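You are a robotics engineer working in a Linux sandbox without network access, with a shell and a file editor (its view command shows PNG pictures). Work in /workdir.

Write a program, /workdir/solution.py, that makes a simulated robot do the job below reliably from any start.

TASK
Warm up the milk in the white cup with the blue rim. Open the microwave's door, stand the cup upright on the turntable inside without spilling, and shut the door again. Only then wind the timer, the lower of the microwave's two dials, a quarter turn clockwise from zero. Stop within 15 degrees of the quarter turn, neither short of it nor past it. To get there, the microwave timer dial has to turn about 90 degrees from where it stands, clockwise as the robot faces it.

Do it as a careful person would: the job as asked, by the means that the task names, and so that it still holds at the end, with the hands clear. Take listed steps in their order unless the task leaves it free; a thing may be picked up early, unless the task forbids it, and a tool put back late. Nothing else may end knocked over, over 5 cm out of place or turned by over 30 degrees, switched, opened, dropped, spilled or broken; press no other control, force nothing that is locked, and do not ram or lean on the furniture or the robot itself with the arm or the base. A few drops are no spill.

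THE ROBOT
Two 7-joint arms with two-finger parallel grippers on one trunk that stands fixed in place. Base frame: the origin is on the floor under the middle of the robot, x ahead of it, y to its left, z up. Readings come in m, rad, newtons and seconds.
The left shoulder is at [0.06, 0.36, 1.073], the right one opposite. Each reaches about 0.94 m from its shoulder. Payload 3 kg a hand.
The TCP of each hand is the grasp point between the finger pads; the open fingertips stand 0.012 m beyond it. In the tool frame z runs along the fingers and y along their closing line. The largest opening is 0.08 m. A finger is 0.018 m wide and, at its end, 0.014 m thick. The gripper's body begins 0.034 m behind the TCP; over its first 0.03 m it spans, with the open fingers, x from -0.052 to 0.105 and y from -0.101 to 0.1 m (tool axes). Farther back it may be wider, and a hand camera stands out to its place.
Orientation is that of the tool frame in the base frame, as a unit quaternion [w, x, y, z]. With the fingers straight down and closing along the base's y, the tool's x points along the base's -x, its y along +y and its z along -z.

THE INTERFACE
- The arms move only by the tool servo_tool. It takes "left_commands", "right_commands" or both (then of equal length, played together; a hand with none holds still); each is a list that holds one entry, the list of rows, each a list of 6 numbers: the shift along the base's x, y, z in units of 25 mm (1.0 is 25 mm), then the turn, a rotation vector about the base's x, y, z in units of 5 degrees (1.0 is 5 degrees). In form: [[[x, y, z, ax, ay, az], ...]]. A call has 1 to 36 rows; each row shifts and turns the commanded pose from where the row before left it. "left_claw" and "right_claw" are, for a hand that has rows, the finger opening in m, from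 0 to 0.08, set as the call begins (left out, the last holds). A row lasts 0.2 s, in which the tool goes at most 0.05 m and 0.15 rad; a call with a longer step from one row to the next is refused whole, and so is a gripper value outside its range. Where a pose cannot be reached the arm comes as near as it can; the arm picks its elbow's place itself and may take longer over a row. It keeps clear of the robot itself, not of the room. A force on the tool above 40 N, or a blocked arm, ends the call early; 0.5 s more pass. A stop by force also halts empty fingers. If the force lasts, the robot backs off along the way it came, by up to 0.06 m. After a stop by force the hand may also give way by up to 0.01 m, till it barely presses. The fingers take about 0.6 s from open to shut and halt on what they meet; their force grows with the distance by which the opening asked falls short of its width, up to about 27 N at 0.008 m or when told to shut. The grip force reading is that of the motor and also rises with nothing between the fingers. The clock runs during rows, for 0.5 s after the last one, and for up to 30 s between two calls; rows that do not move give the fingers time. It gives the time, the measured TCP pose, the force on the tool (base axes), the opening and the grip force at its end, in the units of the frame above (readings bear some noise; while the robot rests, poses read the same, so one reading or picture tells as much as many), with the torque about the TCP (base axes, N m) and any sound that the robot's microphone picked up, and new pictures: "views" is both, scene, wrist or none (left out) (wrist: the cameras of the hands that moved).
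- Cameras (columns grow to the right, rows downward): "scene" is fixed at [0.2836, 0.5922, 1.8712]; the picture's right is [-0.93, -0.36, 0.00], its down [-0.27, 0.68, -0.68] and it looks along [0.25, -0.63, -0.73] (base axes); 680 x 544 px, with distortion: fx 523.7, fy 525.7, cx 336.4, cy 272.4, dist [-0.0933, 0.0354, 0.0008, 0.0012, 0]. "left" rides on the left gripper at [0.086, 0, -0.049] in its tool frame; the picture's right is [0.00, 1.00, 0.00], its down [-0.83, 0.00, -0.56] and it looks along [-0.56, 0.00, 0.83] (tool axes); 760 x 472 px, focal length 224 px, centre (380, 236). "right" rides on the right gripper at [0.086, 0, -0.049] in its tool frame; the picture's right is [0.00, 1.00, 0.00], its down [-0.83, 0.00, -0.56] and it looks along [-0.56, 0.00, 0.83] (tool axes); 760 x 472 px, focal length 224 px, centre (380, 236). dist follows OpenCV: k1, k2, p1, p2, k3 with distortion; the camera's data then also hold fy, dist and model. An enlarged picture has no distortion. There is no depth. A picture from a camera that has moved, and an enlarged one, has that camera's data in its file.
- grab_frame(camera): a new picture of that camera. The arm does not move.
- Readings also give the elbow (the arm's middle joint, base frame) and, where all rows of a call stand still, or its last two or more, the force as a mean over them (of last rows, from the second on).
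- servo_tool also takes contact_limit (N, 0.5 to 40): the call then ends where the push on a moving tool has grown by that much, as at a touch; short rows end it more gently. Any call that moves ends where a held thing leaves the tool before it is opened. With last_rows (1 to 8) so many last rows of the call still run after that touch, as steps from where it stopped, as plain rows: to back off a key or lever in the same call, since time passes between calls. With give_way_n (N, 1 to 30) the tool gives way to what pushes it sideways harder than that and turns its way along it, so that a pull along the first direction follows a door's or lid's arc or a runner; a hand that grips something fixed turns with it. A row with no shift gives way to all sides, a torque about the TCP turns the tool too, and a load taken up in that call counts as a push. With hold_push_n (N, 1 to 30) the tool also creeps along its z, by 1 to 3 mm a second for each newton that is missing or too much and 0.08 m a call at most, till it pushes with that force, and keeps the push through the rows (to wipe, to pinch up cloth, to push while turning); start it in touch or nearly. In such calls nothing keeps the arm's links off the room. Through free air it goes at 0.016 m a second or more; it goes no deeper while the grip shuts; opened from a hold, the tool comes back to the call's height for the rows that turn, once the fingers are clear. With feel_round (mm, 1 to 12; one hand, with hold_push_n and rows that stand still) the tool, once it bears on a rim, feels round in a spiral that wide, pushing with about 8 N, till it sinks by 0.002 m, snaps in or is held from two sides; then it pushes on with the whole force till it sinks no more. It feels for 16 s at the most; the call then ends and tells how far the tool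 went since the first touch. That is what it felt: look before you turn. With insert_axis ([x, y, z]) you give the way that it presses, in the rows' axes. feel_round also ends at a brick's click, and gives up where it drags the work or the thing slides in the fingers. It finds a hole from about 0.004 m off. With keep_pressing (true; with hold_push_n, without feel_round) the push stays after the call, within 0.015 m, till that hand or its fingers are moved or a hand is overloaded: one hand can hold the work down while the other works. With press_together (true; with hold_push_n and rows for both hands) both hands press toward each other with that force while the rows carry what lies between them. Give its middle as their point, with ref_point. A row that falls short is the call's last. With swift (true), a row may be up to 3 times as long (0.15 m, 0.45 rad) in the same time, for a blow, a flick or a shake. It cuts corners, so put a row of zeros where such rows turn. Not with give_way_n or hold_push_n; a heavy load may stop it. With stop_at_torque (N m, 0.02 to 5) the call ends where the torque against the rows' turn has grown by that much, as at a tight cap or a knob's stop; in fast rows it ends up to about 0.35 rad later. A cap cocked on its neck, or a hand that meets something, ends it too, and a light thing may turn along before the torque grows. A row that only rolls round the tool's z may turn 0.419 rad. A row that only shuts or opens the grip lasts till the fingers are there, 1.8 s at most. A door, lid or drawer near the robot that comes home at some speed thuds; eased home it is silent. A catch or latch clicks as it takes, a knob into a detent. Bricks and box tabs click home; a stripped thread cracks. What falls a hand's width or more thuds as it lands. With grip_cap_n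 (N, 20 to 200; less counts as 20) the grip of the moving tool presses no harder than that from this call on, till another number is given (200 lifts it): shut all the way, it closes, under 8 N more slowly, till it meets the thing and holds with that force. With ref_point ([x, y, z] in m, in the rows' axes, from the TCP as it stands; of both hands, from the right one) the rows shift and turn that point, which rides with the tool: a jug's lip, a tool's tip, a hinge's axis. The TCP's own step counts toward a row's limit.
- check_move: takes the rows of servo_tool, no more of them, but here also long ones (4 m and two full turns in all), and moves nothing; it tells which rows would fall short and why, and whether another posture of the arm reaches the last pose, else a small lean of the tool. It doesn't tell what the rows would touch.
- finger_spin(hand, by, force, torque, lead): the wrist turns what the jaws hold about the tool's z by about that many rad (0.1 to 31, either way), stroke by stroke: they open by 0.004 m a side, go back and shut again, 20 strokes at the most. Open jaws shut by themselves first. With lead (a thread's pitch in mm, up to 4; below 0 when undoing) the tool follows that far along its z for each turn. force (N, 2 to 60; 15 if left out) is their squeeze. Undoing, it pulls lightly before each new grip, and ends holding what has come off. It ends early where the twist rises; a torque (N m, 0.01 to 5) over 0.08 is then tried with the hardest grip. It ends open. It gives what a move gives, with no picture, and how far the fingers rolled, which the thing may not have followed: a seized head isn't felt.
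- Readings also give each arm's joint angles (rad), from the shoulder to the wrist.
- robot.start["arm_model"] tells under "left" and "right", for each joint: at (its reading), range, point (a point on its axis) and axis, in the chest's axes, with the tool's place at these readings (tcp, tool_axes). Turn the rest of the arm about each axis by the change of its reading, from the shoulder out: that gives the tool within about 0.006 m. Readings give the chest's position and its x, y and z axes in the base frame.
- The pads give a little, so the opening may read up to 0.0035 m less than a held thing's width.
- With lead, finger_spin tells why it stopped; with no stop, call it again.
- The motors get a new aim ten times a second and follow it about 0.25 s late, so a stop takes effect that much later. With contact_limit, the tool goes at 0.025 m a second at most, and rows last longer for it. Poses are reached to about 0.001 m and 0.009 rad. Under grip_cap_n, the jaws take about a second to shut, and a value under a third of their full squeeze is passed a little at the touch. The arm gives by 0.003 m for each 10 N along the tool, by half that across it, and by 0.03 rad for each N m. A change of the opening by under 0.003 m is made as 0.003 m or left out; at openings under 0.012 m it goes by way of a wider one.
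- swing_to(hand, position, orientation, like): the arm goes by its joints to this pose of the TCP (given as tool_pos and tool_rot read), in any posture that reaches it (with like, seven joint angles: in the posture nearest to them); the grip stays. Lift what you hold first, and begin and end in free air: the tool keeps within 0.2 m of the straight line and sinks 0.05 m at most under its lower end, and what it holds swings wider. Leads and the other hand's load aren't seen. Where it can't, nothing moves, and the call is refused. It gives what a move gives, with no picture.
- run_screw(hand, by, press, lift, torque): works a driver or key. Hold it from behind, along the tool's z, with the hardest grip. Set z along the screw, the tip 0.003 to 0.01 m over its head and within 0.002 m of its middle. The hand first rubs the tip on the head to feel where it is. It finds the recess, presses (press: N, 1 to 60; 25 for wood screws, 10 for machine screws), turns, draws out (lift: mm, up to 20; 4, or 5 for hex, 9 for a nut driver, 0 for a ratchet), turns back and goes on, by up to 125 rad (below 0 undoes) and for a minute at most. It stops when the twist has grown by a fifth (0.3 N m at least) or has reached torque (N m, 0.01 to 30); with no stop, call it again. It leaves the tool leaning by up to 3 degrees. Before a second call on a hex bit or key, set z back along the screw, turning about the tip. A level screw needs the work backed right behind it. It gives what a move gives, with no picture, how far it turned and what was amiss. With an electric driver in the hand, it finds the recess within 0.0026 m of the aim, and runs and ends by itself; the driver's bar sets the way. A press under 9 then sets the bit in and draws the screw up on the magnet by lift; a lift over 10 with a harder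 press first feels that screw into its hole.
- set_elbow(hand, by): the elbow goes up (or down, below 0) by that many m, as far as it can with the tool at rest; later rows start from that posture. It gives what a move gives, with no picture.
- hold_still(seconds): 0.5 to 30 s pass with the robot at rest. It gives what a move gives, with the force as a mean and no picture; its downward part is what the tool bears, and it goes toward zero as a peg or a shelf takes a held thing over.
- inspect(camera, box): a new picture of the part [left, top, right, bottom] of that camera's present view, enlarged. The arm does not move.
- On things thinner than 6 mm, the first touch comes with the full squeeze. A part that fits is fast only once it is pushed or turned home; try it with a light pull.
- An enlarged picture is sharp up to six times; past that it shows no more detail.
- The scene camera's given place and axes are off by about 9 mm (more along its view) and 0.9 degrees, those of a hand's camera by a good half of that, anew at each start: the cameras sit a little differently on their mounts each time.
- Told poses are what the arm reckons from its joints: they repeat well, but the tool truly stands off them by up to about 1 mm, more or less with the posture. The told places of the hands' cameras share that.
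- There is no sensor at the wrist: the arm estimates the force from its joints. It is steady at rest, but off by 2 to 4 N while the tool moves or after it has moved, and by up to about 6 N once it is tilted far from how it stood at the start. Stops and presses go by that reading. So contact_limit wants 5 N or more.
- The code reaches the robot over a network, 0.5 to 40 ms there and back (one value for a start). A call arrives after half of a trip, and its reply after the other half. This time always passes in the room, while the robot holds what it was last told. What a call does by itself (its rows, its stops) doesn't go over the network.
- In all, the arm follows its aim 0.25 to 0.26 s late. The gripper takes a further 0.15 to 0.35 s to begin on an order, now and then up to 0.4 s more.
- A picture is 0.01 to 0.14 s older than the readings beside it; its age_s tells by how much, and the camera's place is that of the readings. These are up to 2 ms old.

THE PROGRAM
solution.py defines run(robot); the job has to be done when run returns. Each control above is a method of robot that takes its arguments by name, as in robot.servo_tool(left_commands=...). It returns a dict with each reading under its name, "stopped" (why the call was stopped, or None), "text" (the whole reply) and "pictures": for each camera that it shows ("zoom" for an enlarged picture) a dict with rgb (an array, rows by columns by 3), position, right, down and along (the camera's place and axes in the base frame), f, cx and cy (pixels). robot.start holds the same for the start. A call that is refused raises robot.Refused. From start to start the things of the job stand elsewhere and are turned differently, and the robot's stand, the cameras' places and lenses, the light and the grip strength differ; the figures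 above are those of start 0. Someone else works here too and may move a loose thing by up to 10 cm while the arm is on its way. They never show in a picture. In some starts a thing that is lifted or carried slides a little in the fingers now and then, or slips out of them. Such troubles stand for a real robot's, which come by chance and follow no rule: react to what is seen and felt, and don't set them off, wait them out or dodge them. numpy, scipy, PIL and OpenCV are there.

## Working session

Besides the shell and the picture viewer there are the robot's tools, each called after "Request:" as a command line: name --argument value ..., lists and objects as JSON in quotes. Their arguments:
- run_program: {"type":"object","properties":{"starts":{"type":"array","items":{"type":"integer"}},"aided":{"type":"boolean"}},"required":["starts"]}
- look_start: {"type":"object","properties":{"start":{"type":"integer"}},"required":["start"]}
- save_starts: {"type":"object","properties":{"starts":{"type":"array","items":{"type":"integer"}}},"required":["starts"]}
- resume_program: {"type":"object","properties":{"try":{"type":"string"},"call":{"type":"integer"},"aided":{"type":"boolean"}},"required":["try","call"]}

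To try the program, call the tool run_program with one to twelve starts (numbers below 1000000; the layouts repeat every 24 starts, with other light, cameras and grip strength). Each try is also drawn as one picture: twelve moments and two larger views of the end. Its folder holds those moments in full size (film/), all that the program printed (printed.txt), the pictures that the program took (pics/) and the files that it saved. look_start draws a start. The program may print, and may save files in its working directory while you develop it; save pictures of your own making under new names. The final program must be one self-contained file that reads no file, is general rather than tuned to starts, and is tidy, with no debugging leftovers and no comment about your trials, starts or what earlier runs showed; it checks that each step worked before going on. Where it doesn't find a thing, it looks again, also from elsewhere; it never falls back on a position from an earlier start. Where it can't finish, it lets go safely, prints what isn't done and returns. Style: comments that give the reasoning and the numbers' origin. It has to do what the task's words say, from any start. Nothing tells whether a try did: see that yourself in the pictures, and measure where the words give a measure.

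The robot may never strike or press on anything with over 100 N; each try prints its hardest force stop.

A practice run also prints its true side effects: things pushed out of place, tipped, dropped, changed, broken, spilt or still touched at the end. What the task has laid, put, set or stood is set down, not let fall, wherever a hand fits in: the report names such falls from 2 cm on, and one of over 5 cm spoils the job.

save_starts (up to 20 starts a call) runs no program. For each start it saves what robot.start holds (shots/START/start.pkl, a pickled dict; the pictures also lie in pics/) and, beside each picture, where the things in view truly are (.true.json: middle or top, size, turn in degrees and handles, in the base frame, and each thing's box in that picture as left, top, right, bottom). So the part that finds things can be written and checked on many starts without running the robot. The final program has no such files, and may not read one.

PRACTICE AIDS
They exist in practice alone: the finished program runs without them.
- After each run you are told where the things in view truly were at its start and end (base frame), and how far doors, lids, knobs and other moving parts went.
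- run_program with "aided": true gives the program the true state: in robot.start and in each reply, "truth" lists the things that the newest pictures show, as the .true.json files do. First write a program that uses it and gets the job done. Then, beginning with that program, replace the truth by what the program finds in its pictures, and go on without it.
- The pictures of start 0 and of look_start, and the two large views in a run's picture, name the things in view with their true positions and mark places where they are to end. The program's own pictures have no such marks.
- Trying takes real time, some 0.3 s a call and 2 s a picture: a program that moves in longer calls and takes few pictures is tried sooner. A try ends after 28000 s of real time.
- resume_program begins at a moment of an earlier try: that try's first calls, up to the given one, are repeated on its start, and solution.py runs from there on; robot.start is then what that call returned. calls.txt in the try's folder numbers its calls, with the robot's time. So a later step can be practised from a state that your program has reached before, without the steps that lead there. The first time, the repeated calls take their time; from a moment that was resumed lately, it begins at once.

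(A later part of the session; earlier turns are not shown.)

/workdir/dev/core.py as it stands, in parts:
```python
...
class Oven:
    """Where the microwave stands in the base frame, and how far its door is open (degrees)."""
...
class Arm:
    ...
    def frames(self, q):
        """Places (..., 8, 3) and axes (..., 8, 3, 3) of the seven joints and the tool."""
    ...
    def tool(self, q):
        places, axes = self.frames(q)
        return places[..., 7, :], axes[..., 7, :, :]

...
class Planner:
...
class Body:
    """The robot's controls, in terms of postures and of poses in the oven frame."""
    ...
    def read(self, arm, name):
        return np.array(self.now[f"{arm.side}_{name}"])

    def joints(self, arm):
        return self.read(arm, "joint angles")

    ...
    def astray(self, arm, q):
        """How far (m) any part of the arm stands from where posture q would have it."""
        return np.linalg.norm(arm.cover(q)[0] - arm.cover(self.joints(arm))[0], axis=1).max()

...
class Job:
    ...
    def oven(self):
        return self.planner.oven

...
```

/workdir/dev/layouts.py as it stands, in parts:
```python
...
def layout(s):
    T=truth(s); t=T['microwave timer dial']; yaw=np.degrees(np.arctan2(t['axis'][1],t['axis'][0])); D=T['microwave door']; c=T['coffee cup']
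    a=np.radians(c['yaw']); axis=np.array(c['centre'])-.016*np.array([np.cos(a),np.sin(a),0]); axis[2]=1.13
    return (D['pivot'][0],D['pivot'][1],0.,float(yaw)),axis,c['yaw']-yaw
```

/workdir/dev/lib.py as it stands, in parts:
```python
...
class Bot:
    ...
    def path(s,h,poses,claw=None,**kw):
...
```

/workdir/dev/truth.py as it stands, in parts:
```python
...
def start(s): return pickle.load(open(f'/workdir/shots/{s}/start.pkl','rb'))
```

```bash
cd /workdir && cat src/60_sight.py src/62_cup.py
```

```text
# ---------------------------------------------------------------------------------------------
# Seeing the microwave. Its door's window is a dark rectangle in a white frame.
# ---------------------------------------------------------------------------------------------
WINDOW_X, WINDOW_Y, WINDOW_Z = 0.0005, (-0.2884, -0.0429), (0.9222, 1.0854)
FRAME_SIZE, FOCAL = np.array([760, 472]), 223.6
MOUNT_SPREAD = np.array([0.0055, 0.0055, 0.0055, 0.003, 0.003, 0.006])   # rad and m
CAMERA_AXES = np.stack([(0, 1, 0), np.cross(CAMERA_LOOKS, (0, 1, 0)), CAMERA_LOOKS], 1)


class Shot:
    """A hand camera's picture. A mount is that camera's error: turn and shift in its own axes."""

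    def __init__(self, picture, gap, mount):
        self.mount = mount
        self.rgb = picture["rgb"].astype(np.float32)
        self.grey = self.rgb.mean(2)
        self.eye = np.asarray(picture["position"], float)
        self.axes = Rotation.from_matrix(np.stack([picture[k] for k in ("right", "down", "along")], 1)).as_matrix()
        self.f, self.centre = picture["f"], np.array([picture["cx"], picture["cy"]])
        # The fingers hide part of the picture; they are drawn 4 mm fatter for the mount's error.
        self.open = np.ones(self.grey.shape, np.float32)
        for box in finger_boxes(gap).reshape(-1, 3, 2) + (-0.004, 0.004):
            corners = (grid(*box) - CAMERA_AT) @ CAMERA_AXES
            cv2.fillConvexPoly(self.open, cv2.convexHull(self.flatten(corners).astype(np.int32)), 0)

    def flatten(self, local):
        return self.centre + self.f * local[..., :2] / np.maximum(local[..., 2:], 1e-3)

    def local(self, points, mount=None):
        mount = self.mount if mount is None else mount
        return ((points - self.eye) @ self.axes - mount[3:]) @ matrix(mount[:3])

    def project(self, points, mount=None):
        """Where points of the base frame show in the picture."""
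        return self.flatten(self.local(points, mount))

    def place(self):
        return self.eye + self.axes @ self.mount[3:]

    def at(self, image, pixels):
        """An image's values between its pixels, whose middles lie at the halves; 0 outside."""
        flat = np.clip(pixels.reshape(-1, 1, 2) - 0.5, -9, 9999).astype(np.float32)
        values = [cv2.remap(image, part, None, cv2.INTER_LINEAR) for part in np.split(flat, range(30000, len(flat), 30000))]
        return np.concatenate(values).reshape(pixels.shape[:-1])

    def holds(self, pixels):
        return ((pixels > 1) & (pixels < np.array(self.grey.shape[::-1]) - 1)).all(-1)

    def sees(self, pixels):
        return self.at(self.open, pixels) > 0.999


def tame(errors, scale):
    """Errors for least squares, with those far beyond the scale counting little."""
    return np.sign(errors) * scale * np.sqrt(np.log1p((errors / scale) ** 2))


def window_edges(each):
    """Points along the window's four edges, and the directions along them and out to the frame."""
    (y0, y1), (z0, z1) = WINDOW_Y, WINDOW_Z
    corners = np.array([(WINDOW_X, y0, z0), (WINDOW_X, y1, z0), (WINDOW_X, y1, z1), (WINDOW_X, y0, z1)])
    sides = np.roll(corners, -1, 0) - corners
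    points = (corners[:, None] + np.linspace(0.08, 0.92, each)[:, None] * sides[:, None]).reshape(-1, 3)
    along = np.repeat(sides / np.linalg.norm(sides, axis=1, keepdims=True), each, 0)
    return points, along, np.cross(along, (1, 0, 0))


def window_score(shots, origins, axes):
    """How well doors with these origins (n, 3) and axes (n, 3, 3) fit the pictures: the frame is
    bright and colourless all round, and the glass a step inside it much darker."""
    edge, _, out = window_edges(5)
    pairs = origins[:, None, None] + np.stack([edge + 0.018 * out, edge - 0.025 * out]) @ inverse(axes)[:, None]
    score = np.zeros(len(origins))
    for shot in shots:
        pixels = shot.project(pairs)
        frame = shot.at(np.log(shot.rgb.min(2) + 20), pixels[:, 0])
        glass = shot.at(np.log(shot.grey + 20), pixels[:, 1])
        facing = ((origins - shot.eye) * axes[..., 0]).sum(-1) > 0.03
        score += facing * (shot.sees(pixels).all(1) * (np.clip(frame - glass, 0, 0.6) / 0.6 - 0.4)).mean(1)
    return score


def guess_ovens(shots):
    """The likeliest places of the microwave, from a search of all that the arms could reach."""
    def scores(g):
        return np.concatenate([window_score(shots, np.c_[part[:, :2], 0 * part[:, 0]], turn("z", rad(part[:, 2])))
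                               for part in np.array_split(g, len(g) // 20000 + 1)])

    g = grid(np.arange(0.3, 1.05, 0.015), np.arange(-0.6, 0.9, 0.02), np.arange(-70, 71, 5))
    score, guesses = scores(g), []
    for _ in range(3):
        top = g[score.argmax()]
        score[(np.abs(g - top) < (0.05, 0.06, 12)).all(1)] = -9
        near = top + grid(*[np.linspace(-1, 1, 9)] * 3) * (0.02, 0.025, 5)
        fine = scores(near)
        guesses.append(near[fine > fine.max() - 0.03].mean(0))
    return [Oven(x, y, 0.0, yaw) for x, y, yaw in guesses]


def find_edges(shot, oven, reach):
    """Look across the window's edges, reach (m) to either side, for the step from dark to bright.
    Gives the door's points that were found, their pixels and the edges' normals there."""
    def pixels(points):
        return shot.project(oven.to_base(points @ door_axes(oven.door).T))

    points, along, out = window_edges(20)
    middle = pixels(points)
    tangent, outward = pixels(points + 1e-3 * along) - middle, pixels(points + 1e-3 * out) - middle
    tangent /= np.linalg.norm(tangent, axis=1, keepdims=True) + 1e-9
    normal = tangent[:, ::-1] * (1, -1)
    scale = (outward * normal).sum(1)                 # pixels for each millimetre
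    normal *= np.sign(scale)[:, None]
    limit = np.clip(1000 * reach * np.abs(scale), 3, 40)
    offsets = np.arange(-42, 42.1, 0.5)
    lines = middle[:, None] + offsets[:, None] * normal[:, None]
    profile = sum(shot.at(shot.grey, lines + k * tangent[:, None]) for k in (-2, -1, 0, 1, 2)) / 5
    slope = cv2.GaussianBlur(np.gradient(profile, axis=1), (11, 1), 1.5)
    slope[(np.abs(offsets) > limit[:, None]) | ~shot.sees(lines + 2 * normal[:, None])
          | ~shot.sees(lines - 2 * normal[:, None])] = 0
    k, rows = slope.argmax(1).clip(6, len(offsets) - 7), np.arange(len(points))
    a, b, c = (slope[rows, k + j] for j in (-1, 0, 1))
    found = middle + (offsets[k] + 0.25 * (a - c) / np.minimum(a - 2 * b + c, -1e-6))[:, None] * normal
    good = (np.minimum(a, c) > 0) & (profile[rows, k + 6] > 1.35 * profile[rows, k - 6] + 5)
    return points[good], found[good], normal[good]


def edge_errors(shot, oven, edges, mount=None):
    """How far the found edges lie from the model's, in pixels of an unenlarged picture."""
    points, found, normal = edges
    pixels = shot.project(oven.to_base(points @ door_axes(oven.door).T), mount)
    return ((pixels - found) * normal).sum(1) * FOCAL / shot.f


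def fit_oven(shots, oven, mounts, reaches):
    """Fit the shut microwave's place and both cameras' mounts to all pictures together.
    Gives the fitted oven and, for each picture, the share of the window's edge that fits."""
    def errors(v):
        seen = np.concatenate([edge_errors(shot, Oven(*v[:4]), e, v[4:10] if shot.mount is mounts[0] else v[10:])
                               for shot, e in zip(shots, edges)])
        # Edges count as good to 0.6 px. The robot's description gives the spread of the mounts.
        return np.r_[tame(seen, 200 * reach) / 0.6, v[2] / 0.0005, v[4:] / np.tile(MOUNT_SPREAD, 2)]

    for reach in reaches:
        edges = [find_edges(shot, oven, reach) for shot in shots]
        v = least_squares(errors, np.r_[oven.origin, oven.yaw, mounts[0], mounts[1]],
                          x_scale=np.r_[[1.0] * 3, 100, [1.0] * 12], max_nfev=15).x
        oven, mounts[0][:], mounts[1][:] = Oven(*v[:4]), v[4:10], v[10:]
    return oven, np.array([(np.abs(edge_errors(shot, oven, e)) < 1.5).sum() / 80 for shot, e in zip(shots, edges)])


def door_angle(shot, oven):
    """How far the door is open, in degrees, and the share of its window's edge that fits."""
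    def errors(v):
        trial.door = v[0]
        return edge_errors(shot, trial, edges)

    angles = np.arange(-2, 102.1, 0.5)
    score = window_score([shot], np.tile(oven.origin, (len(angles), 1)), oven.axes @ door_axes(angles))
    trial = Oven(*oven.origin, oven.yaw)
    trial.door = begin = np.median(angles[score > score.max() - 0.03])
    for reach in (0.02, 0.008, 0.003):
        edges = find_edges(shot, trial, reach)
        trial.door = least_squares(lambda v: np.r_[tame(errors(v), 200 * reach), 0.01 * (v - begin)], [trial.door]).x[0]
    return trial.door, (np.abs(errors([trial.door])) < 2).sum() / 80


def dial_angle(shot, oven):
    """The timer's turn from zero, in degrees, by the long edges of its ridge, which stands upright
    at zero; and how far these edges stand out from any other direction."""
    angles = np.arange(-30.0, 150.0)
    flat = grid([-0.032], np.linspace(-0.011, 0.011, 111), np.linspace(-0.014, 0.014, 57))
    pixels = shot.project(oven.to_base(TIMER + flat @ inverse(turn("x", rad(angles)))))
    patch = shot.at(cv2.GaussianBlur(np.log(shot.grey + 10), (0, 0), 1.0), pixels).reshape(-1, 111, 57)
    # The edges are faint, 2 % of the brightness; the black figures round the dial must not outweigh them.
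    score = (np.tanh(np.diff(patch, axis=1) / 0.01).mean(2) ** 2).mean(1)
    angle = angles[score.argmax()]
    return angle, score.max() / (score[np.abs(wrap(2 * (angles - angle))) > 40].max() + 1e-9)




# ---------------------------------------------------------------------------------------------
# Seeing the cup: its rim is a blue ring, 5 mm thick.
# ---------------------------------------------------------------------------------------------
RIM_RADIUS, RIM_Z = 0.0325, 0.0598   # the ring's middle line
RIM_BLUE = 0.12                      # a third of what the rim shows in daylight


def blue_lines(shot, near):
    """How much bluer each pixel is than its surroundings, for lines up to 8 mm wide at the
    distance of this point. Darkness counts a little too: the microwave's lamp is yellow."""
    size = int(np.clip(0.004 * shot.f / max(shot.local(near)[2], 0.05), 2, 25))
    blue = cv2.GaussianBlur(np.log(shot.rgb[..., 2] + 10) - 1.2 * np.log(shot.rgb[..., 0] + 10), (0, 0), 0.7)
    return cv2.morphologyEx(blue, cv2.MORPH_TOPHAT, cv2.getStructuringElement(cv2.MORPH_ELLIPSE, (2 * size + 1,) * 2))


def rim_lines(shot, feet, axes, n):
    """Pixels (..., n, 2) along the rim of cups with these feet, and there the step in the
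    picture that leads 1 m outward across it."""
    local = shot.local(feet[..., None, :] + ring(RIM_RADIUS, RIM_Z, n) @ inverse(axes))
    rays = local / np.linalg.norm(local, axis=-1, keepdims=True)
    across = np.cross(np.roll(local, -1, -2) - np.roll(local, 1, -2), rays)
    across /= np.linalg.norm(across, axis=-1, keepdims=True) + 1e-12
    pixels = shot.flatten(local)
    return pixels, (shot.flatten(local + 1e-3 * across) - pixels) * 1e3


def rim_score(shot, feet, axes):
    """The share of each cup's rim that is bluer than what lies to either side of it."""
    pixels, step = rim_lines(shot, feet, axes, 30)
    blur = np.clip(0.001 * np.median(np.linalg.norm(step, axis=-1)), 0.5, 4)
    blue = cv2.GaussianBlur(blue_lines(shot, feet.mean(0) + RIM_Z * UP), (0, 0), blur)
    on, inner, outer = (shot.at(blue, pixels + k * step) for k in (0, -0.005, 0.005))
    return (shot.holds(pixels) * np.clip((on - np.maximum(inner, outer)) / RIM_BLUE, 0, 1)).mean(-1)


def find_rim(shot, blue, foot, axes, reach):
    """Look across the rim, reach (m) to either side, for the blue band. Gives its pixels, the
    steps across it, and where it was found, in 40 stretches that each span its paint's pattern."""
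    pixels, step = rim_lines(shot, foot, axes, 160)
    offsets = np.arange(-reach - 0.006, reach + 0.0061, 0.00025)
    lines = pixels[:, None] + offsets[:, None] * step[:, None]
    profile, seen = (uniform_filter1d(a, 9, axis=0, mode="wrap")[::4] for a in (
        shot.at(blue, lines), shot.holds(lines).astype(float)))
    band, side = uniform_filter1d(profile, 19, axis=1), uniform_filter1d(profile, 7, axis=1)
    ridge = (band - np.maximum(np.roll(side, 16, 1), np.roll(side, -16, 1)))[:, 24:-24]
    ridge = gaussian_filter1d(ridge, 1.5, axis=1, mode="nearest")
    k = ridge.argmax(1)
    good = (ridge.max(1) > 0.4 * RIM_BLUE) & (seen[np.arange(40), k + 24] > 0.99) & (k > 0) & (k < ridge.shape[1] - 1)
    return pixels[::4] + offsets[k + 24, None] * step[::4], step[::4], good


def fit_rim(shot, place, spread, reaches):
    """Fit the figures v of place(v), which gives the cup's foot and axes; they are expected
    within their spread of zero. Gives v and the share of the rim that fits to a millimetre."""
    def errors(v):
        miss = rim_lines(shot, *place(v), 40)[0] - found
        return ((miss * step).sum(1) / (step * step).sum(1))[good]

    v = np.zeros(len(spread))
    blue = blue_lines(shot, place(v)[0] + RIM_Z * UP)
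    for reach in reaches:
        found, step, good = find_rim(shot, blue, *place(v), reach)
        v = least_squares(lambda v: np.r_[tame(errors(v), 0.25 * reach) / 0.0005, v / spread], v,
                          x_scale=spread, max_nfev=12).x
    return v, (np.abs(errors(v)) < 0.001).sum() / 40


def standing_cup(shot, oven, feet):
    """The likeliest of these places (oven frame) for an upright cup, refined, and its share."""
    foot = feet[rim_score(shot, oven.to_base(feet), oven.axes).argmax()]
    v, share = fit_rim(shot, lambda v: (oven.to_base(foot + np.r_[v, 0]), oven.axes), np.full(2, 0.01), (0.005, 0.002))
    return foot + np.r_[v, 0], share


HEADINGS = np.arange(-180.0, 180.0, 2.0)


def handle_scores(shot, oven, foot):
    """For each heading, the evidence for the handle's outline: edges that run along it count
    for it, and bare picture against it, by the length in view (m). What the cup hides is left out."""
    eye = oven.to_oven(shot.place()) - foot
    bends = handle_line(HEADINGS)
    t = np.linspace(0.25, 0.75, 2)[:, None, None, None]
    middle = np.concatenate(bends[:, :-1] + t * np.diff(bends, axis=1), 1)
    along = np.tile(np.diff(bends, axis=1), (1, 2, 1)) / 2
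    rays = (eye - middle) / np.linalg.norm(eye - middle, axis=-1, keepdims=True)
    across = np.cross(along, rays)
    length = np.linalg.norm(across, axis=-1)
    across /= length[..., None] + 1e-12

    scale = shot.f / np.linalg.norm(eye)
    image = cv2.GaussianBlur(np.log(shot.rgb + 10), (0, 0), max(0.0004 * scale, 0.7))
    slopes = [np.gradient(image[..., c])[::-1] for c in (0, 2)]
    total = np.zeros(len(HEADINGS))
    for side in (-1, 1):
        edge = middle + side * HANDLE_RADIUS * across
        sight = edge[..., None, :] + np.linspace(0, 0.08, 17)[:, None] * rays[..., None, :]
        hidden = ((np.linalg.norm(sight[..., :2], axis=-1) < CUP_RADIUS + 0.001) & (sight[..., 2] < CUP_HEIGHT + 0.001)).any(-1)
        pixels, beside, ahead = (shot.project(oven.to_base(foot + p)) for p in (edge, edge + 0.001 * across, edge + along))
        tangent = (ahead - pixels) / (np.linalg.norm(ahead - pixels, axis=-1, keepdims=True) + 1e-9)
        fit = 0
        for k in (-0.7, 0, 0.7):
            for gx, gy in slopes:
                gx, gy = (shot.at(g, pixels + k * (beside - pixels)) * 0.001 * scale for g in (gx, gy))
                cross, run = gx * tangent[..., 1] - gy * tangent[..., 0], gx * tangent[..., 0] + gy * tangent[..., 1]
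                fit = np.maximum(fit, cross ** 2 / (cross ** 2 + 6 * run ** 2 + 0.03 ** 2))
        total += (length * ~hidden * shot.sees(pixels) * (fit - 0.55)).sum(1)
    return total


def held_cup(tool, hold):
    """The foot and axes of the cup that a tool at this pose has in that hold."""
    axes = tool[1] @ aim(0.0, hold[0], hold[1]).T
    return tool[0] + axes @ (hold[3], 0, -hold[2]), axes


def fit_hold(shot, tool, hold):
    """How the cup sits in the fingers, between which it can slide down and out. Gives the hold
    and the share of the rim that fits, which is small if the cup hangs askew."""
    def place(v, begin):
        foot, axes = held_cup(tool, begin + (v[0], 0, v[1], v[2]))
        return foot + v[3] * axes[:, 1], axes

    near = hold + grid([0], [0], np.arange(-0.008, 0.019, 0.002), np.arange(-0.010, 0.017, 0.002))
    feet, axes = (np.array(a) for a in zip(*(held_cup(tool, h) for h in near)))
    sides = np.array([-0.002, 0, 0.002])[:, None, None] * axes[..., 1]
    score = rim_score(shot, (feet + sides).reshape(-1, 3), np.tile(axes, (3, 1, 1))).reshape(3, -1).max(0)
    # A tilt of the rim looks much like a shift, so the fit is allowed very little of it.
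    fits = [(begin, *fit_rim(shot, lambda v: place(v, begin), np.array([0.5, 0.006, 0.006, 0.003]), (0.004, 0.002, 0.002)))
            for begin in (hold, near[score.argmax()])]
    begin, v, share = fits[int(fits[1][2] > fits[0][2] + 0.1)]
    return begin + (0, 0, v[1], v[2]), share
```

```bash
cd /workdir && cat dev/log_job.py dev/build.sh dev/build_log.sh dev/lg.sh dev/sum.py dev/t2.py dev/layouts.py; ls dev runs; sed -n 80,125p runs/012_start58/calls.txt | cut -c1-260
```

```text
import pickle, time, io, contextlib, traceback
np.set_printoptions(precision=4,suppress=True,linewidth=220)
T={}; LAST={}; CNT=[0]
class Proxy:
    def __init__(s,r): s.r=r; s.start=r.start; s.Refused=r.Refused; s.note(r.start)
    def note(s,r):
        for t in r.get('truth') or []: T[t['name']]=t
        for k,v in (r.get('pictures') or {}).items(): LAST['pic']=v
        return r
    def __getattr__(s,n):
        f=getattr(s.r,n)
        return lambda **k:s.note(f(**k))
def t_oven():
    t=T['microwave timer dial']; D=T['microwave door']
    return Oven(D['pivot'][0],D['pivot'][1],0,deg(np.arctan2(t['axis'][1],t['axis'][0])))
def t_cup(o):
    if 'coffee cup' not in T: return np.full(3,np.nan),np.nan,np.nan
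    c=T['coffee cup']; a=rad(c['yaw']); ax=np.array(c['centre'])-.016*np.array([np.cos(a),np.sin(a),0]); ax[2]=c['foot_top_z'][0]
    return o.to_oven(ax),round(wrap(c['yaw']-o.yaw)),c['tilt']
def tv(n): return T[n]['now'] if n in T else None
def hook(cls,name,after=None,before=None):
    f=getattr(cls,name) if cls else globals()[name]
    def g(*a,**k):
        if before: before(*a,**k)
        t=time.process_time(); r=f(*a,**k); LAST['dt']=time.process_time()-t
        if after: after(r,*a,**k)
        return r
    if cls: setattr(cls,name,g)
    else: globals()[name]=g
def l_play(r,s,arm,rows,claw=None,**o):
    l=s.now; h=arm.side; o_=s.planner.oven
    print('      play',len(rows),'t',l['time_s'],h,o_.to_oven(np.array(l[h+'_tool_pos'])) if o_ else '','F',l[h+'_ft_force'],'T',l[h+'_wrist_torque'],'gap',l[h+'_finger_gap'],l[h+'_grip_force'],('STOP '+r) if r else '',[x for x in l['text'].split('\n') if 'heard' in x] or '')
hook(Body,'play',l_play)
hook(Body,'hop',lambda r,s,arm,q,w: r or print('      HOP FAILED',s.astray(arm,q).round(3),arm.side,s.joints(arm),q,s.now['stopped']))
hook(Body,'reach',lambda r,s,arm,q: print('      reach',arm.side,'' if r else 'REACH FAILED','t',s.now['time_s'],s.joints(arm),'astray %.3f'%s.astray(arm,q),'cpu %.1f'%LAST['dt']))
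hook(Body,'travel',lambda r,s,p: r or print('   TRAVEL FAILED'))
hook(Body,'trace',lambda r,s,*a,**k: r or k.get('contact_limit')==5 or print('   TRACE FAILED'))
def S(p):
    if p is None: return 'NONE'
    return p.arm.side+' room %.2f '%p.room+' '.join('%s=%s'%(k,np.round(v,3)) for k,v in p.__dict__.items() if k in ('hold','slants','end','pitch','begin','yaw','gate_yaw','spot','spot_yaw','view'))+' cpu %.1f'%LAST['dt']
for n in ('door','dial','carry','stage','onward'): hook(Planner,n,lambda r,*a,n=n,**k: print('plan',n,S(r)))
def l_shot(r,s,arm,points=None):
    import inspect as I
    name=[f.function for f in I.stack(0) if f.function not in('g','l_shot','<listcomp>','<lambda>')][0]
    CNT[0]+=1; LAST['job']=s
    if SAVE: pickle.dump(dict(pic=LAST['pic'],side=arm.side,truth=dict(T),now={k:v for k,v in s.body.now.items() if k not in('pictures','truth')},oven=s.oven and np.r_[s.oven.origin,s.oven.yaw,s.oven.door],mounts=[m.copy() for m in s.mounts]),open(f'{CNT[0]:03d}_{name.replace("_","")}.pkl','wb'))
hook(Job,'shot',l_shot)
hook(Job,'view',lambda r,s,arms,target,views,earlier: print('   view',r and r.side,earlier))
def l_refit(r,s):
    e=''
    if 'microwave timer dial' in T and 'microwave door' in T:
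        o=t_oven(); key=np.array([[*BAR,1.07],TIMER,PLATE]); e=((o.to_oven(s.oven.to_base(key))-key)*1000).ravel().round(1),round(s.oven.yaw-o.yaw,2)
    print('refit',r.round(2),s.oven.origin,round(s.oven.yaw,2),e)
hook(Job,'refit',l_refit)
hook(None,'door_angle',lambda r,*a: print('   door seen %.1f share %.2f'%r,'true',tv('microwave door')))
hook(None,'dial_angle',lambda r,*a: print('   dial seen %.1f contrast %.2f'%r,'true',tv('microwave timer dial')))
def l_stand(r,shot,o,feet):
    f,h,tilt=t_cup(o); e=o.to_oven(shot.place())-r[0]-.06*UP
    print('   cup seen',r[0],'share %.2f'%r[1],'err',((r[0]-f)[:2]*1000).round(1),'elev %.0f dist %.2f'%(deg(np.arcsin(e[2]/np.linalg.norm(e))),np.linalg.norm(e)),'n',len(feet),'true head',h,'tilt',tilt,'#',CNT[0])
hook(None,'standing_cup',l_stand)
hook(Job,'find_cup',lambda r,s: print('found',r,'true',t_cup(s.oven)))
hook(Job,'still_there',lambda r,*a: r or print('   NOT THERE'))
def l_hold(r,shot,tool,hold):
    o=LAST['job'].oven; f,h,tilt=t_cup(o); fw=tool[1][:,2]*(1,1,0); fw/=np.linalg.norm(fw); fb=o.to_base(f)
    print('   hold',(r[0][2:]*1000).round(1),'share %.2f'%r[1],'true',np.round([1000*(tool[0][2]-fb[2]),1000*(fb-tool[0])@fw],1),'tilt',tilt,'foot',f,'#',CNT[0])
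hook(None,'fit_hold',l_hold)
hook(Job,'take',lambda r,*a: print('take',r))
hook(Job,'move_cup',lambda r,s,*a: print('move_cup',r,'t',s.body.now['time_s']))
hook(Job,'swing_door',lambda r,s,*a: print('door now',s.oven.door,'t',s.body.now['time_s']))
hook(Job,'seize',lambda r,s,*a: r or print('   SEIZE FAILED'))
SAVE=True
_run=run
def run(robot):
    with open('log.txt','w') as f, contextlib.redirect_stdout(f):
        try: _run(Proxy(robot))
        except Exception: print(traceback.format_exc())
    L=open('log.txt').read().split('\n')
    print('\n'.join([x[:150] for x in L if 'FAILED' in x or 'NOT THERE' in x or 'left the tool' in x][:6]+L[-4:])[-900:] if 'Error' in ''.join(L[-4:]) or len([x for x in L if 'FAILED' in x or 'NOT THERE' in x or 'left the tool' in x]) else L[-2])
cd /workdir; cat src/*.py > dev/core.py; cp dev/core.py solution.py
cd /workdir; cat src/*.py > dev/core.py; cat dev/core.py dev/log_job.py > solution.py
# usage: lg.sh run from to  (log without still rows)
cut -c1-${W:-190} /workdir/runs/$1/log.txt | sed 's/np.float64//g; s/array//g' | grep -v "^      play" | sed -n "${2:-1},${3:-999}p"
import sys,glob,re,numpy as np
for d in sorted(sum((glob.glob('/workdir/runs/'+a) for a in sys.argv[1:]),[]),key=lambda x:(x.split('/')[-1][:3],int(x.split('start')[-1]))):
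    try: L=open(d+'/log.txt').read().replace('np.float64','').replace('array','').split('\n')
    except Exception: continue
    F=[(np.linalg.norm(eval(m.group(1))),i) for i,x in enumerate(L) if (m:=re.search(r' F (\[.*?\])',x))]
    ref=[x for x in L if x.startswith('refit')]
    e=re.search(r'\(\(\[(.*?)\]\), \((.*?)\)',ref[-1]) if ref else None
    es='oven %.1fmm %s'%(np.abs(eval(e.group(1))).max(),e.group(2)) if e else ''
    plans=' '.join(x.split()[1][:2]+':'+(x.split()[2][0].upper()+x.split()[4] if 'NONE' not in x else '-') for x in L if x.startswith('plan'))
    ts=[m.group(1) for x in L if (m:=re.search(r' t ([\d.]+)',x))]
    print(d.split('/')[-1],es,'Fmax %.0f'%max(F)[0] if F else '','t',ts[-1] if ts else '',plans)
    for x in L:
        if any(k in x for k in ('FAILED','NOT THERE','left the tool','Stopped','Error','take False','folded')): print('      ',x.strip()[:150])
        if x.startswith('found'):
            v=[float(t) for t in re.findall(r'-?\d+\.?\d*',x)]
            if len(v)>=8 and (np.hypot(v[0]-v[4],v[1]-v[5])>.003 or abs((v[3]-v[7]+180)%360-180)>6): print('      ',x[:150])
import sys,time; sys.path.insert(0,'/workdir/dev')
import core as C
from core import *; from layouts import *
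np.set_printoptions(precision=3,suppress=True,linewidth=200)
def S(p):
    if p is None: return 'NONE'
    return p.arm.side[0].upper()+' w%.2f r%.2f '%(p.worth,p.room)+' '.join('%s=%s'%(k,np.round(v,3)) for k,v in p.__dict__.items() if k in ('hold','slants','end','pitch','begin','yaw','gate_yaw'))+(' off %.3f'%np.linalg.norm(p.spot-PLATE) if getattr(p,'spot',None) is not None else '')
def chain(P,foot,hd,out=print):
    for k in range(5):
        p=P.carry(foot,hd)
        if p is not None:
            out('  carry',S(p))
            if p.room>.8 or k>0: return k,p.room
        c=p; p=P.stage(foot,hd)
        if p is None: out('  NO STAGE'); return (k,c.room) if c else None
        hd=wrap(hd+p.gate_yaw-p.yaw); foot=np.array([STAGE_X,p.gate[1],ROOF_Z]); out('  stage',S(p),'->',round(hd))
if __name__=='__main__':
  seen=set()
  for s in map(int,sys.argv[1:]):
    o,cup,hd=layout(s); P=Planner(start(s)); P.oven=Oven(*o); t=time.time(); foot=P.oven.to_oven(cup)
    print('==',s,np.round(o,2),foot[:2],round(wrap(hd)))
    if o not in seen:
        for a,b in ((0,99),(99,0)):
            while a!=b:
                p=P.door(a,b); print('  door',a,S(p))
                if p is None: break
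                a=p.end
        print('  dial',S(P.dial(52)),'%.1f'%(time.time()-t))
    seen.add(o); P.oven.door=99.
    chain(P,foot,hd); print('   %.1f s'%(time.time()-t))
import sys; sys.path.insert(0,'/workdir/dev')
from truth import *
import numpy as np
def layout(s):
    T=truth(s); t=T['microwave timer dial']; yaw=np.degrees(np.arctan2(t['axis'][1],t['axis'][0])); D=T['microwave door']; c=T['coffee cup']
    a=np.radians(c['yaw']); axis=np.array(c['centre'])-.016*np.array([np.cos(a),np.sin(a),0]); axis[2]=1.13
    return (D['pivot'][0],D['pivot'][1],0.,float(yaw)),axis,c['yaw']-yaw
dev:
aid_job.py
ba.py
build.sh
build_aid.sh
build_log.sh
c1.py
c2.py
cal.pkl
cal.py
core.py
data.py
e1.py
e2.py
e3.py
e4.py
kin.py
layouts.py
lg.sh
lib.py
log_job.py
m1.png
m2.png
m_right0.npy
mont.py
mounts.pkl
ov.py
pk.py
src_v1
sum.py
t1.py
t2.py
t3.py
t4.py
truth.py
v1.py
v2.py
v3.py
v4.py
v5.py
v6.py
v7.py
v8.py
v9.py
viz.py

runs:
003_start0
004_start0
005_start0
006_start0
007_start0
008_start0
009_start1
009_start11
009_start16
009_start2
009_start3
009_start9
010_start28
010_start29
010_start30
010_start31
010_start33
010_start34
010_start39
010_start40
010_start41
010_start43
010_start44
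010_start47
011_start0
011_start15
012_start48
012_start49
012_start50
012_start51
012_start52
012_start53
012_start54
012_start55
012_start56
012_start57
012_start58
012_start59
80 129.9 s servo_tool
81 131.0 s swing_to
82 131.0 s inspect
83 131.2 s inspect
84 133.0 s swing_to
85 134.6 s swing_to
86 134.6 s inspect
87 134.8 s inspect
88 137.7 s swing_to
89 139.3 s swing_to
90 140.9 s swing_to
91 142.1 s swing_to
92 142.8 s swing_to
93 143.6 s swing_to
94 144.3 s swing_to
95 145.6 s swing_to
96 146.5 s swing_to
97 148.4 s swing_to
98 149.2 s swing_to
99 149.9 s swing_to
100 150.7 s swing_to
101 152.5 s swing_to
102 154.9 s swing_to
103 155.9 s swing_to
104 157.6 s swing_to
105 158.8 s swing_to
106 159.9 s swing_to
107 162.3 s swing_to
108 163.1 s swing_to
109 163.8 s swing_to
110 164.6 s swing_to
111 166.1 s swing_to
112 166.9 s swing_to
113 167.8 s swing_to
114 168.6 s swing_to
115 170.0 s swing_to
116 171.3 s swing_to
117 172.8 s swing_to
118 174.0 s swing_to
119 177.2 s swing_to
120 178.5 s swing_to
121 180.0 s swing_to
122 180.8 s swing_to
123 181.7 s swing_to
124 182.5 s swing_to
125 184.0 s swing_to
```

```bash
cd /workdir && sh dev/lg.sh 012_start58 | tail -42; grep -h "HOP FAILED" runs/01[12]_*/log.txt | sed 's/np.float64//g' | cut -c1-200; cat dev/truth.py
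```

```text
   hold [61.8  4.3] share 0.95 true [63.5  6.7] tilt 1 foot [ 0.0883 -0.2898  1.1344] # 21
   hold [61.6  4.5] share 1.00 true [63.1  7. ] tilt 1 foot [ 0.0874 -0.1834  1.1384] # 22
move_cup False t 129.9
      reach right  t 131.0 [ 0.916  0.56  -0.094  1.073 -1.136  1.595 -1.499] astray 0.003 cpu 0.0
   view right [(-45.0)]
   cup seen [ 0.0881 -0.1805  1.13  ] share 0.82 err [0.7 2.9] elev 47 dist 0.25 n 18696 true head 94 tilt 0 # 23
   cup seen [ 0.0874 -0.1806  1.13  ] share 0.95 err [0.1 2.8] elev 47 dist 0.25 n 441 true head 94 tilt 0 # 24
      reach right  t 134.6 [ 0.354 -0.188  0.168  2.14  -1.445  0.471 -1.473] astray 0.002 cpu 0.0
   view right [(-45.0), (0.0)]
   cup seen [ 0.0871 -0.1813  1.13  ] share 0.93 err [-0.3  2.1] elev 39 dist 0.25 n 18696 true head 94 tilt 0 # 25
   cup seen [ 0.087  -0.1815  1.13  ] share 1.00 err [-0.4  1.9] elev 39 dist 0.25 n 441 true head 94 tilt 0 # 26
found (([ 0.0872, -0.1811,  1.13  ]), (94.0)) true (([ 0.0874, -0.1834,  1.1294]), 94, 0)
plan carry right room 0.93 hold=[18.     0.     0.046  0.006] yaw=37.5 spot=[ 0.18  -0.181  0.912] spot_yaw=-10.0 gate_yaw=-30.0 cpu 0.9
      HOP FAILED 0.086 right [-0.988  0.539  1.712  1.895 -1.452  0.302 -2.314] [-0.8942  0.8469  1.8215  1.8973 -1.6954  0.5752 -2.3092] None
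      HOP FAILED 0.118 right [-1.066  0.939  1.625  1.915 -1.726  0.215 -2.339] [-1.0057  1.3581  1.8277  1.9578 -1.9099  0.5785 -2.4761] None
      HOP FAILED 0.067 right [-0.942  0.742  1.751  1.96  -2.311  0.14  -2.019] [-0.8995  0.9644  1.8003  2.0254 -2.1944  0.3016 -2.3141] None
      HOP FAILED 0.21 right [-1.033  0.586  1.4    1.897 -1.531 -0.084 -2.258] [-1.0057  1.3581  1.8277  1.9578 -1.9099  0.5785 -2.4761] None
      reach right REACH FAILED t 152.5 [-1.033  0.586  1.4    1.897 -1.531 -0.084 -2.258] astray 0.210 cpu 0.9
   TRAVEL FAILED
plan carry right room 0.93 hold=[18.     0.     0.046  0.006] yaw=37.5 spot=[ 0.18  -0.181  0.912] spot_yaw=-10.0 gate_yaw=-30.0 cpu 0.8
      HOP FAILED 0.146 right [-1.07   0.833  1.567  1.909 -1.67   0.124 -2.311] [-1.0057  1.3581  1.8277  1.9578 -1.9099  0.5785 -2.4761] None
      HOP FAILED 0.131 right [-1.049  0.642  1.841  1.922 -1.595  0.098 -1.873] [-0.8567  1.0903  1.9662  1.954  -1.8366  0.4906 -1.9876] None
      HOP FAILED 0.089 right [-1.11   0.684  1.712  1.925 -1.553  0.059 -2.133] [-1.0274  1.      1.8344  1.9399 -1.7525  0.3383 -2.1745] None
      HOP FAILED 0.18 right [-1.059  0.702  1.484  1.901 -1.597  0.01  -2.285] [-1.0057  1.3581  1.8277  1.9578 -1.9099  0.5785 -2.4761] None
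      reach right REACH FAILED t 159.9 [-1.059  0.702  1.484  1.901 -1.597  0.01  -2.285] astray 0.180 cpu 0.7
   TRAVEL FAILED
plan carry right room 0.93 hold=[18.     0.     0.046  0.006] yaw=37.5 spot=[ 0.18  -0.181  0.912] spot_yaw=-10.0 gate_yaw=-30.0 cpu 0.9
      HOP FAILED 0.083 right [-1.134  0.801  1.735  1.855 -1.915 -0.08  -2.07 ] [-1.075   1.0895  1.8494  1.9338 -1.8466  0.1629 -2.3702] None
      HOP FAILED 0.081 right [-1.059  1.072  1.693  1.929 -1.792  0.328 -2.37 ] [-1.0057  1.3581  1.8277  1.9578 -1.9099  0.5785 -2.4761] None
      HOP FAILED 0.13 right [-1.07   0.895  1.604  1.915 -1.695  0.183 -2.328] [-1.0057  1.3581  1.8277  1.9578 -1.9099  0.5785 -2.4761] None
      HOP FAILED 0.15 right [-1.073  0.819  1.562  1.911 -1.655  0.113 -2.309] [-1.0057  1.3581  1.8277  1.9578 -1.9099  0.5785 -2.4761] None
      reach right REACH FAILED t 174.0 [-1.073  0.819  1.562  1.911 -1.655  0.113 -2.309] astray 0.150 cpu 1.1
   TRAVEL FAILED
plan carry right room 0.93 hold=[18.     0.     0.046  0.006] yaw=37.5 spot=[ 0.18  -0.181  0.912] spot_yaw=-10.0 gate_yaw=-30.0 cpu 0.9
      HOP FAILED 0.119 right [-0.967  0.843  1.6    1.772 -2.63  -0.145 -1.374] [-0.9963  1.2142  1.7141  1.9998 -1.9143  0.1623 -2.4018] None
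      HOP FAILED 0.081 right [-1.058  1.073  1.695  1.929 -1.799  0.335 -2.361] [-1.0057  1.3581  1.8277  1.9578 -1.9099  0.5785 -2.4761] None
      HOP FAILED 0.084 right [-1.147  1.1    1.826  1.983 -2.14   0.199 -2.039] [-1.0699  1.3789  1.9135  2.043  -2.1066  0.4132 -2.2952] None
      HOP FAILED 0.152 right [-1.068  0.81   1.553  1.908 -1.653  0.105 -2.306] [-1.0057  1.3581  1.8277  1.9578 -1.9099  0.5785 -2.4761] None
      reach right REACH FAILED t 185.4 [-1.068  0.81   1.553  1.908 -1.653  0.105 -2.306] astray 0.152 cpu 0.8
   TRAVEL FAILED
Stopped: neither arm has a clear way to the cup. Not done: stand the cup on the turntable, shut the door, wind the timer.
      reach right  t 195.2 [-1.166 -0.351 -0.024  2.    -0.007  1.7   -0.284] astray 0.003 cpu 0.5
      HOP FAILED 0.061 right [ 0.88   0.019 -1.018  1.965  1.096  1.141  0.641] [-0.0186  0.0107 -0.1096  1.9643  1.0799  1.1299  0.6478] None
      HOP FAILED 0.125 left [-0.855 -0.794  0.719  2.103  0.593  1.122 -0.065] [-1.2483 -1.0882  0.7937  2.0615  0.9745  1.3924 -0.3045] None
      HOP FAILED 0.102 left [-0.827 -0.843  0.948  2.136  0.703  0.941 -0.003] [-1.0758 -1.1254  0.9643  2.0976  1.0304  1.1798 -0.1889] None
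      HOP FAILED 0.077 left [-1.21  -1.201  1.302  2.101  1.274  1.011 -0.272] [-1.2965 -1.4568  1.2096  2.0923  1.4677  1.2375 -0.3128] None
      HOP FAILED 0.08 left [-1.208 -1.192  1.306  2.101  1.262  1.    -0.262] [-1.2965 -1.4568  1.2096  2.0923  1.4677  1.2375 -0.3128] None
      HOP FAILED 0.14 right [ 1.717 -1.04  -1.33   2.093 -0.545  0.431 -3.649] [-1.3142  1.3736  1.888   2.0379 -1.0531  0.6522 -3.3539] None
      HOP FAILED 0.147 right [-0.962  0.635  1.641  1.442 -1.787 -0.569 -1.784] [-0.902   1.1759  2.0655  1.8504 -1.008  -0.0297 -3.0858] None
      HOP FAILED 0.086 right [-0.988  0.539  1.712  1.895 -1.452  0.302 -2.314] [-0.8942  0.8469  1.8215  1.8973 -1.6954  0.5752 -2.3092] None
      HOP FAILED 0.118 right [-1.066  0.939  1.625  1.915 -1.726  0.215 -2.339] [-1.0057  1.3581  1.8277  1.9578 -1.9099  0.5785 -2.4761] None
      HOP FAILED 0.067 right [-0.942  0.742  1.751  1.96  -2.311  0.14  -2.019] [-0.8995  0.9644  1.8003  2.0254 -2.1944  0.3016 -2.3141] None
      HOP FAILED 0.21 right [-1.033  0.586  1.4    1.897 -1.531 -0.084 -2.258] [-1.0057  1.3581  1.8277  1.9578 -1.9099  0.5785 -2.4761] None
      HOP FAILED 0.146 right [-1.07   0.833  1.567  1.909 -1.67   0.124 -2.311] [-1.0057  1.3581  1.8277  1.9578 -1.9099  0.5785 -2.4761] None
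      HOP FAILED 0.131 right [-1.049  0.642  1.841  1.922 -1.595  0.098 -1.873] [-0.8567  1.0903  1.9662  1.954  -1.8366  0.4906 -1.9876] None
      HOP FAILED 0.089 right [-1.11   0.684  1.712  1.925 -1.553  0.059 -2.133] [-1.0274  1.      1.8344  1.9399 -1.7525  0.3383 -2.1745] None
      HOP FAILED 0.18 right [-1.059  0.702  1.484  1.901 -1.597  0.01  -2.285] [-1.0057  1.3581  1.8277  1.9578 -1.9099  0.5785 -2.4761] None
      HOP FAILED 0.083 right [-1.134  0.801  1.735  1.855 -1.915 -0.08  -2.07 ] [-1.075   1.0895  1.8494  1.9338 -1.8466  0.1629 -2.3702] None
      HOP FAILED 0.081 right [-1.059  1.072  1.693  1.929 -1.792  0.328 -2.37 ] [-1.0057  1.3581  1.8277  1.9578 -1.9099  0.5785 -2.4761] None
      HOP FAILED 0.13 right [-1.07   0.895  1.604  1.915 -1.695  0.183 -2.328] [-1.0057  1.3581  1.8277  1.9578 -1.9099  0.5785 -2.4761] None
      HOP FAILED 0.15 right [-1.073  0.819  1.562  1.911 -1.655  0.113 -2.309] [-1.0057  1.3581  1.8277  1.9578 -1.9099  0.5785 -2.4761] None
      HOP FAILED 0.119 right [-0.967  0.843  1.6    1.772 -2.63  -0.145 -1.374] [-0.9963  1.2142  1.7141  1.9998 -1.9143  0.1623 -2.4018] None
      HOP FAILED 0.081 right [-1.058  1.073  1.695  1.929 -1.799  0.335 -2.361] [-1.0057  1.3581  1.8277  1.9578 -1.9099  0.5785 -2.4761] None
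      HOP FAILED 0.084 right [-1.147  1.1    1.826  1.983 -2.14   0.199 -2.039] [-1.0699  1.3789  1.9135  2.043  -2.1066  0.4132 -2.2952] None
      HOP FAILED 0.152 right [-1.068  0.81   1.553  1.908 -1.653  0.105 -2.306] [-1.0057  1.3581  1.8277  1.9578 -1.9099  0.5785 -2.4761] None
import json, pickle
def truth(s):
    T={}
    for c in ('scene','left','right'):
        for t in json.load(open(f'/workdir/shots/{s}/pics/000_{c}.true.json'))['things']:
            T.setdefault(t['name'],t)
    return T
def start(s): return pickle.load(open(f'/workdir/shots/{s}/start.pkl','rb'))
```

```bash
cd /workdir && grep refit runs/012_start58/log.txt | tail -1 | cut -c1-120; cat > dev/e5.py <<'EOF'

import pickle
np.set_printoptions(precision=3,suppress=True,linewidth=200)
def run(robot):
    st=dict(robot.start); st['arm_model']=MODEL
    P=Planner(st); P.oven=Oven(*OV); P.oven.door=99.; B=Body(robot,P); arm=P.arms[1]
    end=np.array([-1.0057,1.3581,1.8277,1.9578,-1.9099,0.5785,-2.4761])
    def sw(q,like,text=False):
        p,r=arm.tool(q); t0=B.now['time_s']
        B.now=robot.swing_to(hand=arm.side,position=p.tolist(),like=like.tolist(),orientation=np.roll(Rotation.from_matrix(r).as_quat(),1).tolist())
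        print('like',like,'got',B.joints(arm),'astray %.3f'%B.astray(arm,q),'elbow',B.read(arm,'elbow'),'dt %.1f'%(B.now['time_s']-t0))
        if text: print(B.now['text'][:700])
    route=P.route(arm,B.joints(arm),end,B.joints(P.arms[0])); print(route)
    legs=zip([B.joints(arm)]+route,route)
    hops=[q for a,b in legs for q in np.linspace(a,b,int(np.ceil(np.abs(b-a).max()/0.7))+1)[1:]]
    for q in hops: sw(q,q)
    print('repeat')
    for k in range(6): sw(end,end,k==0)
    print('hold'); B.now=robot.hold_still(seconds=2); print(B.joints(arm))
    print('set_elbow; want z',arm.frames(end)[0][3])
    for k in range(2):
        by=arm.frames(end)[0][3][2]-B.read(arm,'elbow')[2]
        B.now=robot.set_elbow(hand='right',by=float(by)); print(by,B.joints(arm),'astray %.3f'%B.astray(arm,end),B.read(arm,'elbow')); print(B.now['text'][:300])
    print('again'); sw(end,end); sw(end,end)
EOF
python - <<'EOF'
import sys; sys.path.insert(0,'/workdir/dev')
from truth import *
from layouts import *
import numpy as np, json
st=start(10); o,_,_=layout(10); print(o)
m=json.loads(json.dumps(st['arm_model'],default=lambda a:np.asarray(a).tolist()))
open('/workdir/solution.py','w').write(open('/workdir/dev/core.py').read()+f"\nMODEL={m!r}\nOV={tuple(float(x) for x in o)!r}\n"+open('/workdir/dev/e5.py').read())
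EOF
```

```text
refit [1.   0.96 1.   0.94 1.   0.9  1.  ] [0.6929 0.1185 0.0006] -0.04 (array([0.6, 0.5, 0.6, 0.6, 0.5, 0.6, 0.7, 0.4, 
(0.692, 0.118, 0.0, 0.0)
```

Request:
resume_program --try "012_start58" --call 87

```text
start 58: the program ran to its end; ended at 153 s after 15 calls; force stops 0; side effects: none; picture: runs/013_start58/film.png
truly, at the start (base frame, m): microwave door middle [0.706, -0.054, 1.001], turned to 0.0 degrees (shut 0.0, open 100.0); coffee cup middle [0.854, -0.164, 1.16], turned 147.0 degrees; microwave timer dial middle [0.678, -0.284, 0.957], turned to 0.0 degrees (shut 0.0, open 300.0); microwave power dial middle [0.678, -0.284, 1.054], turned to 180.0 degrees (shut 0.0, open 180.0); savory drawer middle [0.933, -0.397, 1.34], slid to 0.0 (shut 0.0, open 0.117); allspice drawer middle [0.933, -0.275, 1.34], slid to 0.0 (shut 0.0, open 0.117); dinner plate middle [0.937, -0.47, 1.437], turned -178.0 degrees; dinner plate middle [0.937, -0.471, 1.446], turned 179.0 degrees; cinnamon drawer middle [0.933, -0.397, 1.245], slid to 0.0 (shut 0.0, open 0.117); dinner plate middle [0.939, -0.471, 1.455], turned 177.0 degrees; lovage drawer middle [0.933, -0.519, 1.34], slid to 0.0 (shut 0.0, open 0.117); cloves drawer middle [0.933, -0.275, 1.245], slid to 0.0 (shut 0.0, open 0.117); cake plate middle [0.928, -0.206, 1.437], turned 180.0 degrees; cake plate middle [0.929, -0.205, 1.428], turned -178.0 degrees; cake plate middle [0.927, -0.205, 1.446], turned -179.0 degrees; cake plate middle [0.929, -0.205, 1.455], turned 180.0 degrees
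truly, at the end (base frame, m): microwave door middle [0.52, 0.132, 1.001], turned to 99.2 degrees (shut 0.0, open 100.0); coffee cup middle [0.779, -0.049, 1.16], turned 94.0 degrees; microwave plate top [0.872, -0.062, 0.912], turned -90.0 degrees; microwave timer dial middle [0.678, -0.284, 0.957], turned to 0.0 degrees (shut 0.0, open 300.0); nutmeg drawer middle [0.933, -0.153, 1.245], slid to 0.0 (shut 0.0, open 0.117); spice tin lid middle [0.938, -0.153, 1.255], turned -90.0 degrees; microwave power dial middle [0.678, -0.284, 1.054], turned to 180.0 degrees (shut 0.0, open 180.0); caraway drawer middle [0.933, -0.031, 1.245], slid to 0.0 (shut 0.0, open 0.117); paprika drawer middle [0.933, -0.153, 1.34], slid to 0.0 (shut 0.0, open 0.117); ginger drawer middle [0.933, -0.031, 1.34], slid to 0.0 (shut 0.0, open 0.117); cloves drawer middle [0.933, -0.275, 1.245], slid to 0.0 (shut 0.0, open 0.117); allspice drawer middle [0.933, -0.275, 1.34], slid to 0.0 (shut 0.0, open 0.117); cake plate middle [0.929, -0.205, 1.428], turned -178.0 degrees; cake plate middle [0.928, -0.206, 1.437], turned 180.0 degrees; cake plate middle [0.927, -0.205, 1.446], turned -179.0 degrees; pepper drawer middle [0.933, 0.091, 1.245], slid to 0.0 (shut 0.0, open 0.117)
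truly, parts that move: microwave door turns from 0 (shut) to 100 (open) degrees: 0 at the start, 0 to 99.2 on the way, 99.2 at the end; microwave timer dial turns from 0 (shut) to 300 (open) degrees: 0 at the start, 0 to 0 on the way, 0 at the end; microwave power dial turns from 0 (shut) to 180 (open) degrees: 180 at the start, 180 to 180 on the way, 180 at the end; savory drawer slides from 0 (shut) to 117 (open) mm: 0 at the start, 0 to 0 on the way, 0 at the end; allspice drawer slides from 0 (shut) to 117 (open) mm: 0 at the start, 0 to 0 on the way, 0 at the end; cinnamon drawer slides from 0 (shut) to 117 (open) mm: 0 at the start, 0 to 0 on the way, 0 at the end; lovage drawer slides from 0 (shut) to 117 (open) mm: 0 at the start, 0 to 0 on the way, 0 at the end; cloves drawer slides from 0 (shut) to 117 (open) mm: 0 at the start, 0 to 0 on the way, 0 at the end
0.353, -0.038, 2.002, -0.012, 1.698, -0.291]
left_elbow: [0.044, 0.3322, 1.3981]
right_tool_pos: [0.6998, -0.124, 1.2441]
right_tool_rot: [-0.189, 0.767, 0.261, 0.556]
right_ft_force: [1.6, -2.1, -1.6]
right_wrist_torque: [0.08, 0.02, 0.21]
right_finger_gap: 0.08
right_grip_force: 0.0
right_joint angles: [-1.063, 1.018, 1.669, 1.923, -1.761, 0.29, -2.356]
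right_elbow: [0.2599, -0.5509, 1.2459]
chest position: [-0.0, -0.0, 1.0732]
chest axes: [[1.0, 0.0,
like [-1.006  1.358  1.828  1.958 -1.91   0.579 -2.476] got [-1.068  0.958  1.637  1.92  -1.733  0.239 -2.339] astray 0.113 elbow [ 0.255 -0.544  1.259] dt 0.8
like [-1.006  1.358  1.828  1.958 -1.91   0.579 -2.476] got [-1.07   0.897  1.606  1.915 -1.705  0.187 -2.32 ] astray 0.129 elbow [ 0.25  -0.536  1.272] dt 0.8
like [-1.006  1.358  1.828  1.958 -1.91   0.579 -2.476] got [-1.072  0.843  1.576  1.909 -1.679  0.141 -2.306] astray 0.143 elbow [ 0.245 -0.527  1.283] dt 0.8
like [-1.006  1.358  1.828  1.958 -1.91   0.579 -2.476] got [-1.07   0.791  1.546  1.906 -1.651  0.096 -2.293] astray 0.157 elbow [ 0.241 -0.519  1.294] dt 0.8
like [-1.006  1.358  1.828  1.958 -1.91   0.579 -2.476] got [-1.065  0.738  1.513  1.904 -1.621  0.051 -2.283] astray 0.171 elbow [ 0.237 -0.509  1.304] dt 0.8
hold
[-1.065  0.738  1.513  1.904 -1.621  0.051 -2.283]
set_elbow; want z [ 0.29  -0.574  1.16 ]
-0.14350378532973185 [-1.016  1.311  1.808  1.953 -1.888  0.543 -2.461] astray 0.014 [ 0.286 -0.573  1.173]
time_s: 150.2
left_tool_pos: [0.2057, 0.7342, 1.2295]
left_tool_rot: [-0.076, -0.431, 0.896, -0.07]
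left_ft_force: [0.3, 2.1, 0.4]
left_wrist_torque: [-0.22, -0.11, 0.22]
left_finger_gap: 0.0799
left_grip_force: 0.1
left_joint angles: [-1.15, -0.353, -0.038, 2.002, -0.012, 1.698, -0.291]
left_elbow:
-0.012603785329731831 [-1.     1.377  1.838  1.96  -1.916  0.597 -2.485] astray 0.005 [ 0.292 -0.574  1.155]
time_s: 151.1
left_tool_pos: [0.2056, 0.7343, 1.2295]
left_tool_rot: [-0.076, -0.43, 0.897, -0.07]
left_ft_force: [0.3, 2.1, -0.2]
left_wrist_torque: [-0.21, -0.17, 0.24]
left_finger_gap: 0.0799
left_grip_force: 0.2
left_joint angles: [-1.15, -0.353, -0.038, 2.002, -0.012, 1.698, -0.291]
left_elbow:
again
like [-1.006  1.358  1.828  1.958 -1.91   0.579 -2.476] got [-1.023  1.283  1.794  1.95  -1.876  0.517 -2.449] astray 0.022 elbow [ 0.284 -0.572  1.18 ] dt 0.9
like [-1.006  1.358  1.828  1.958 -1.91   0.579 -2.476] got [-1.037  1.211  1.759  1.943 -1.845  0.456 -2.423] astray 0.042 elbow [ 0.278 -0.569  1.199] dt 0.8
```

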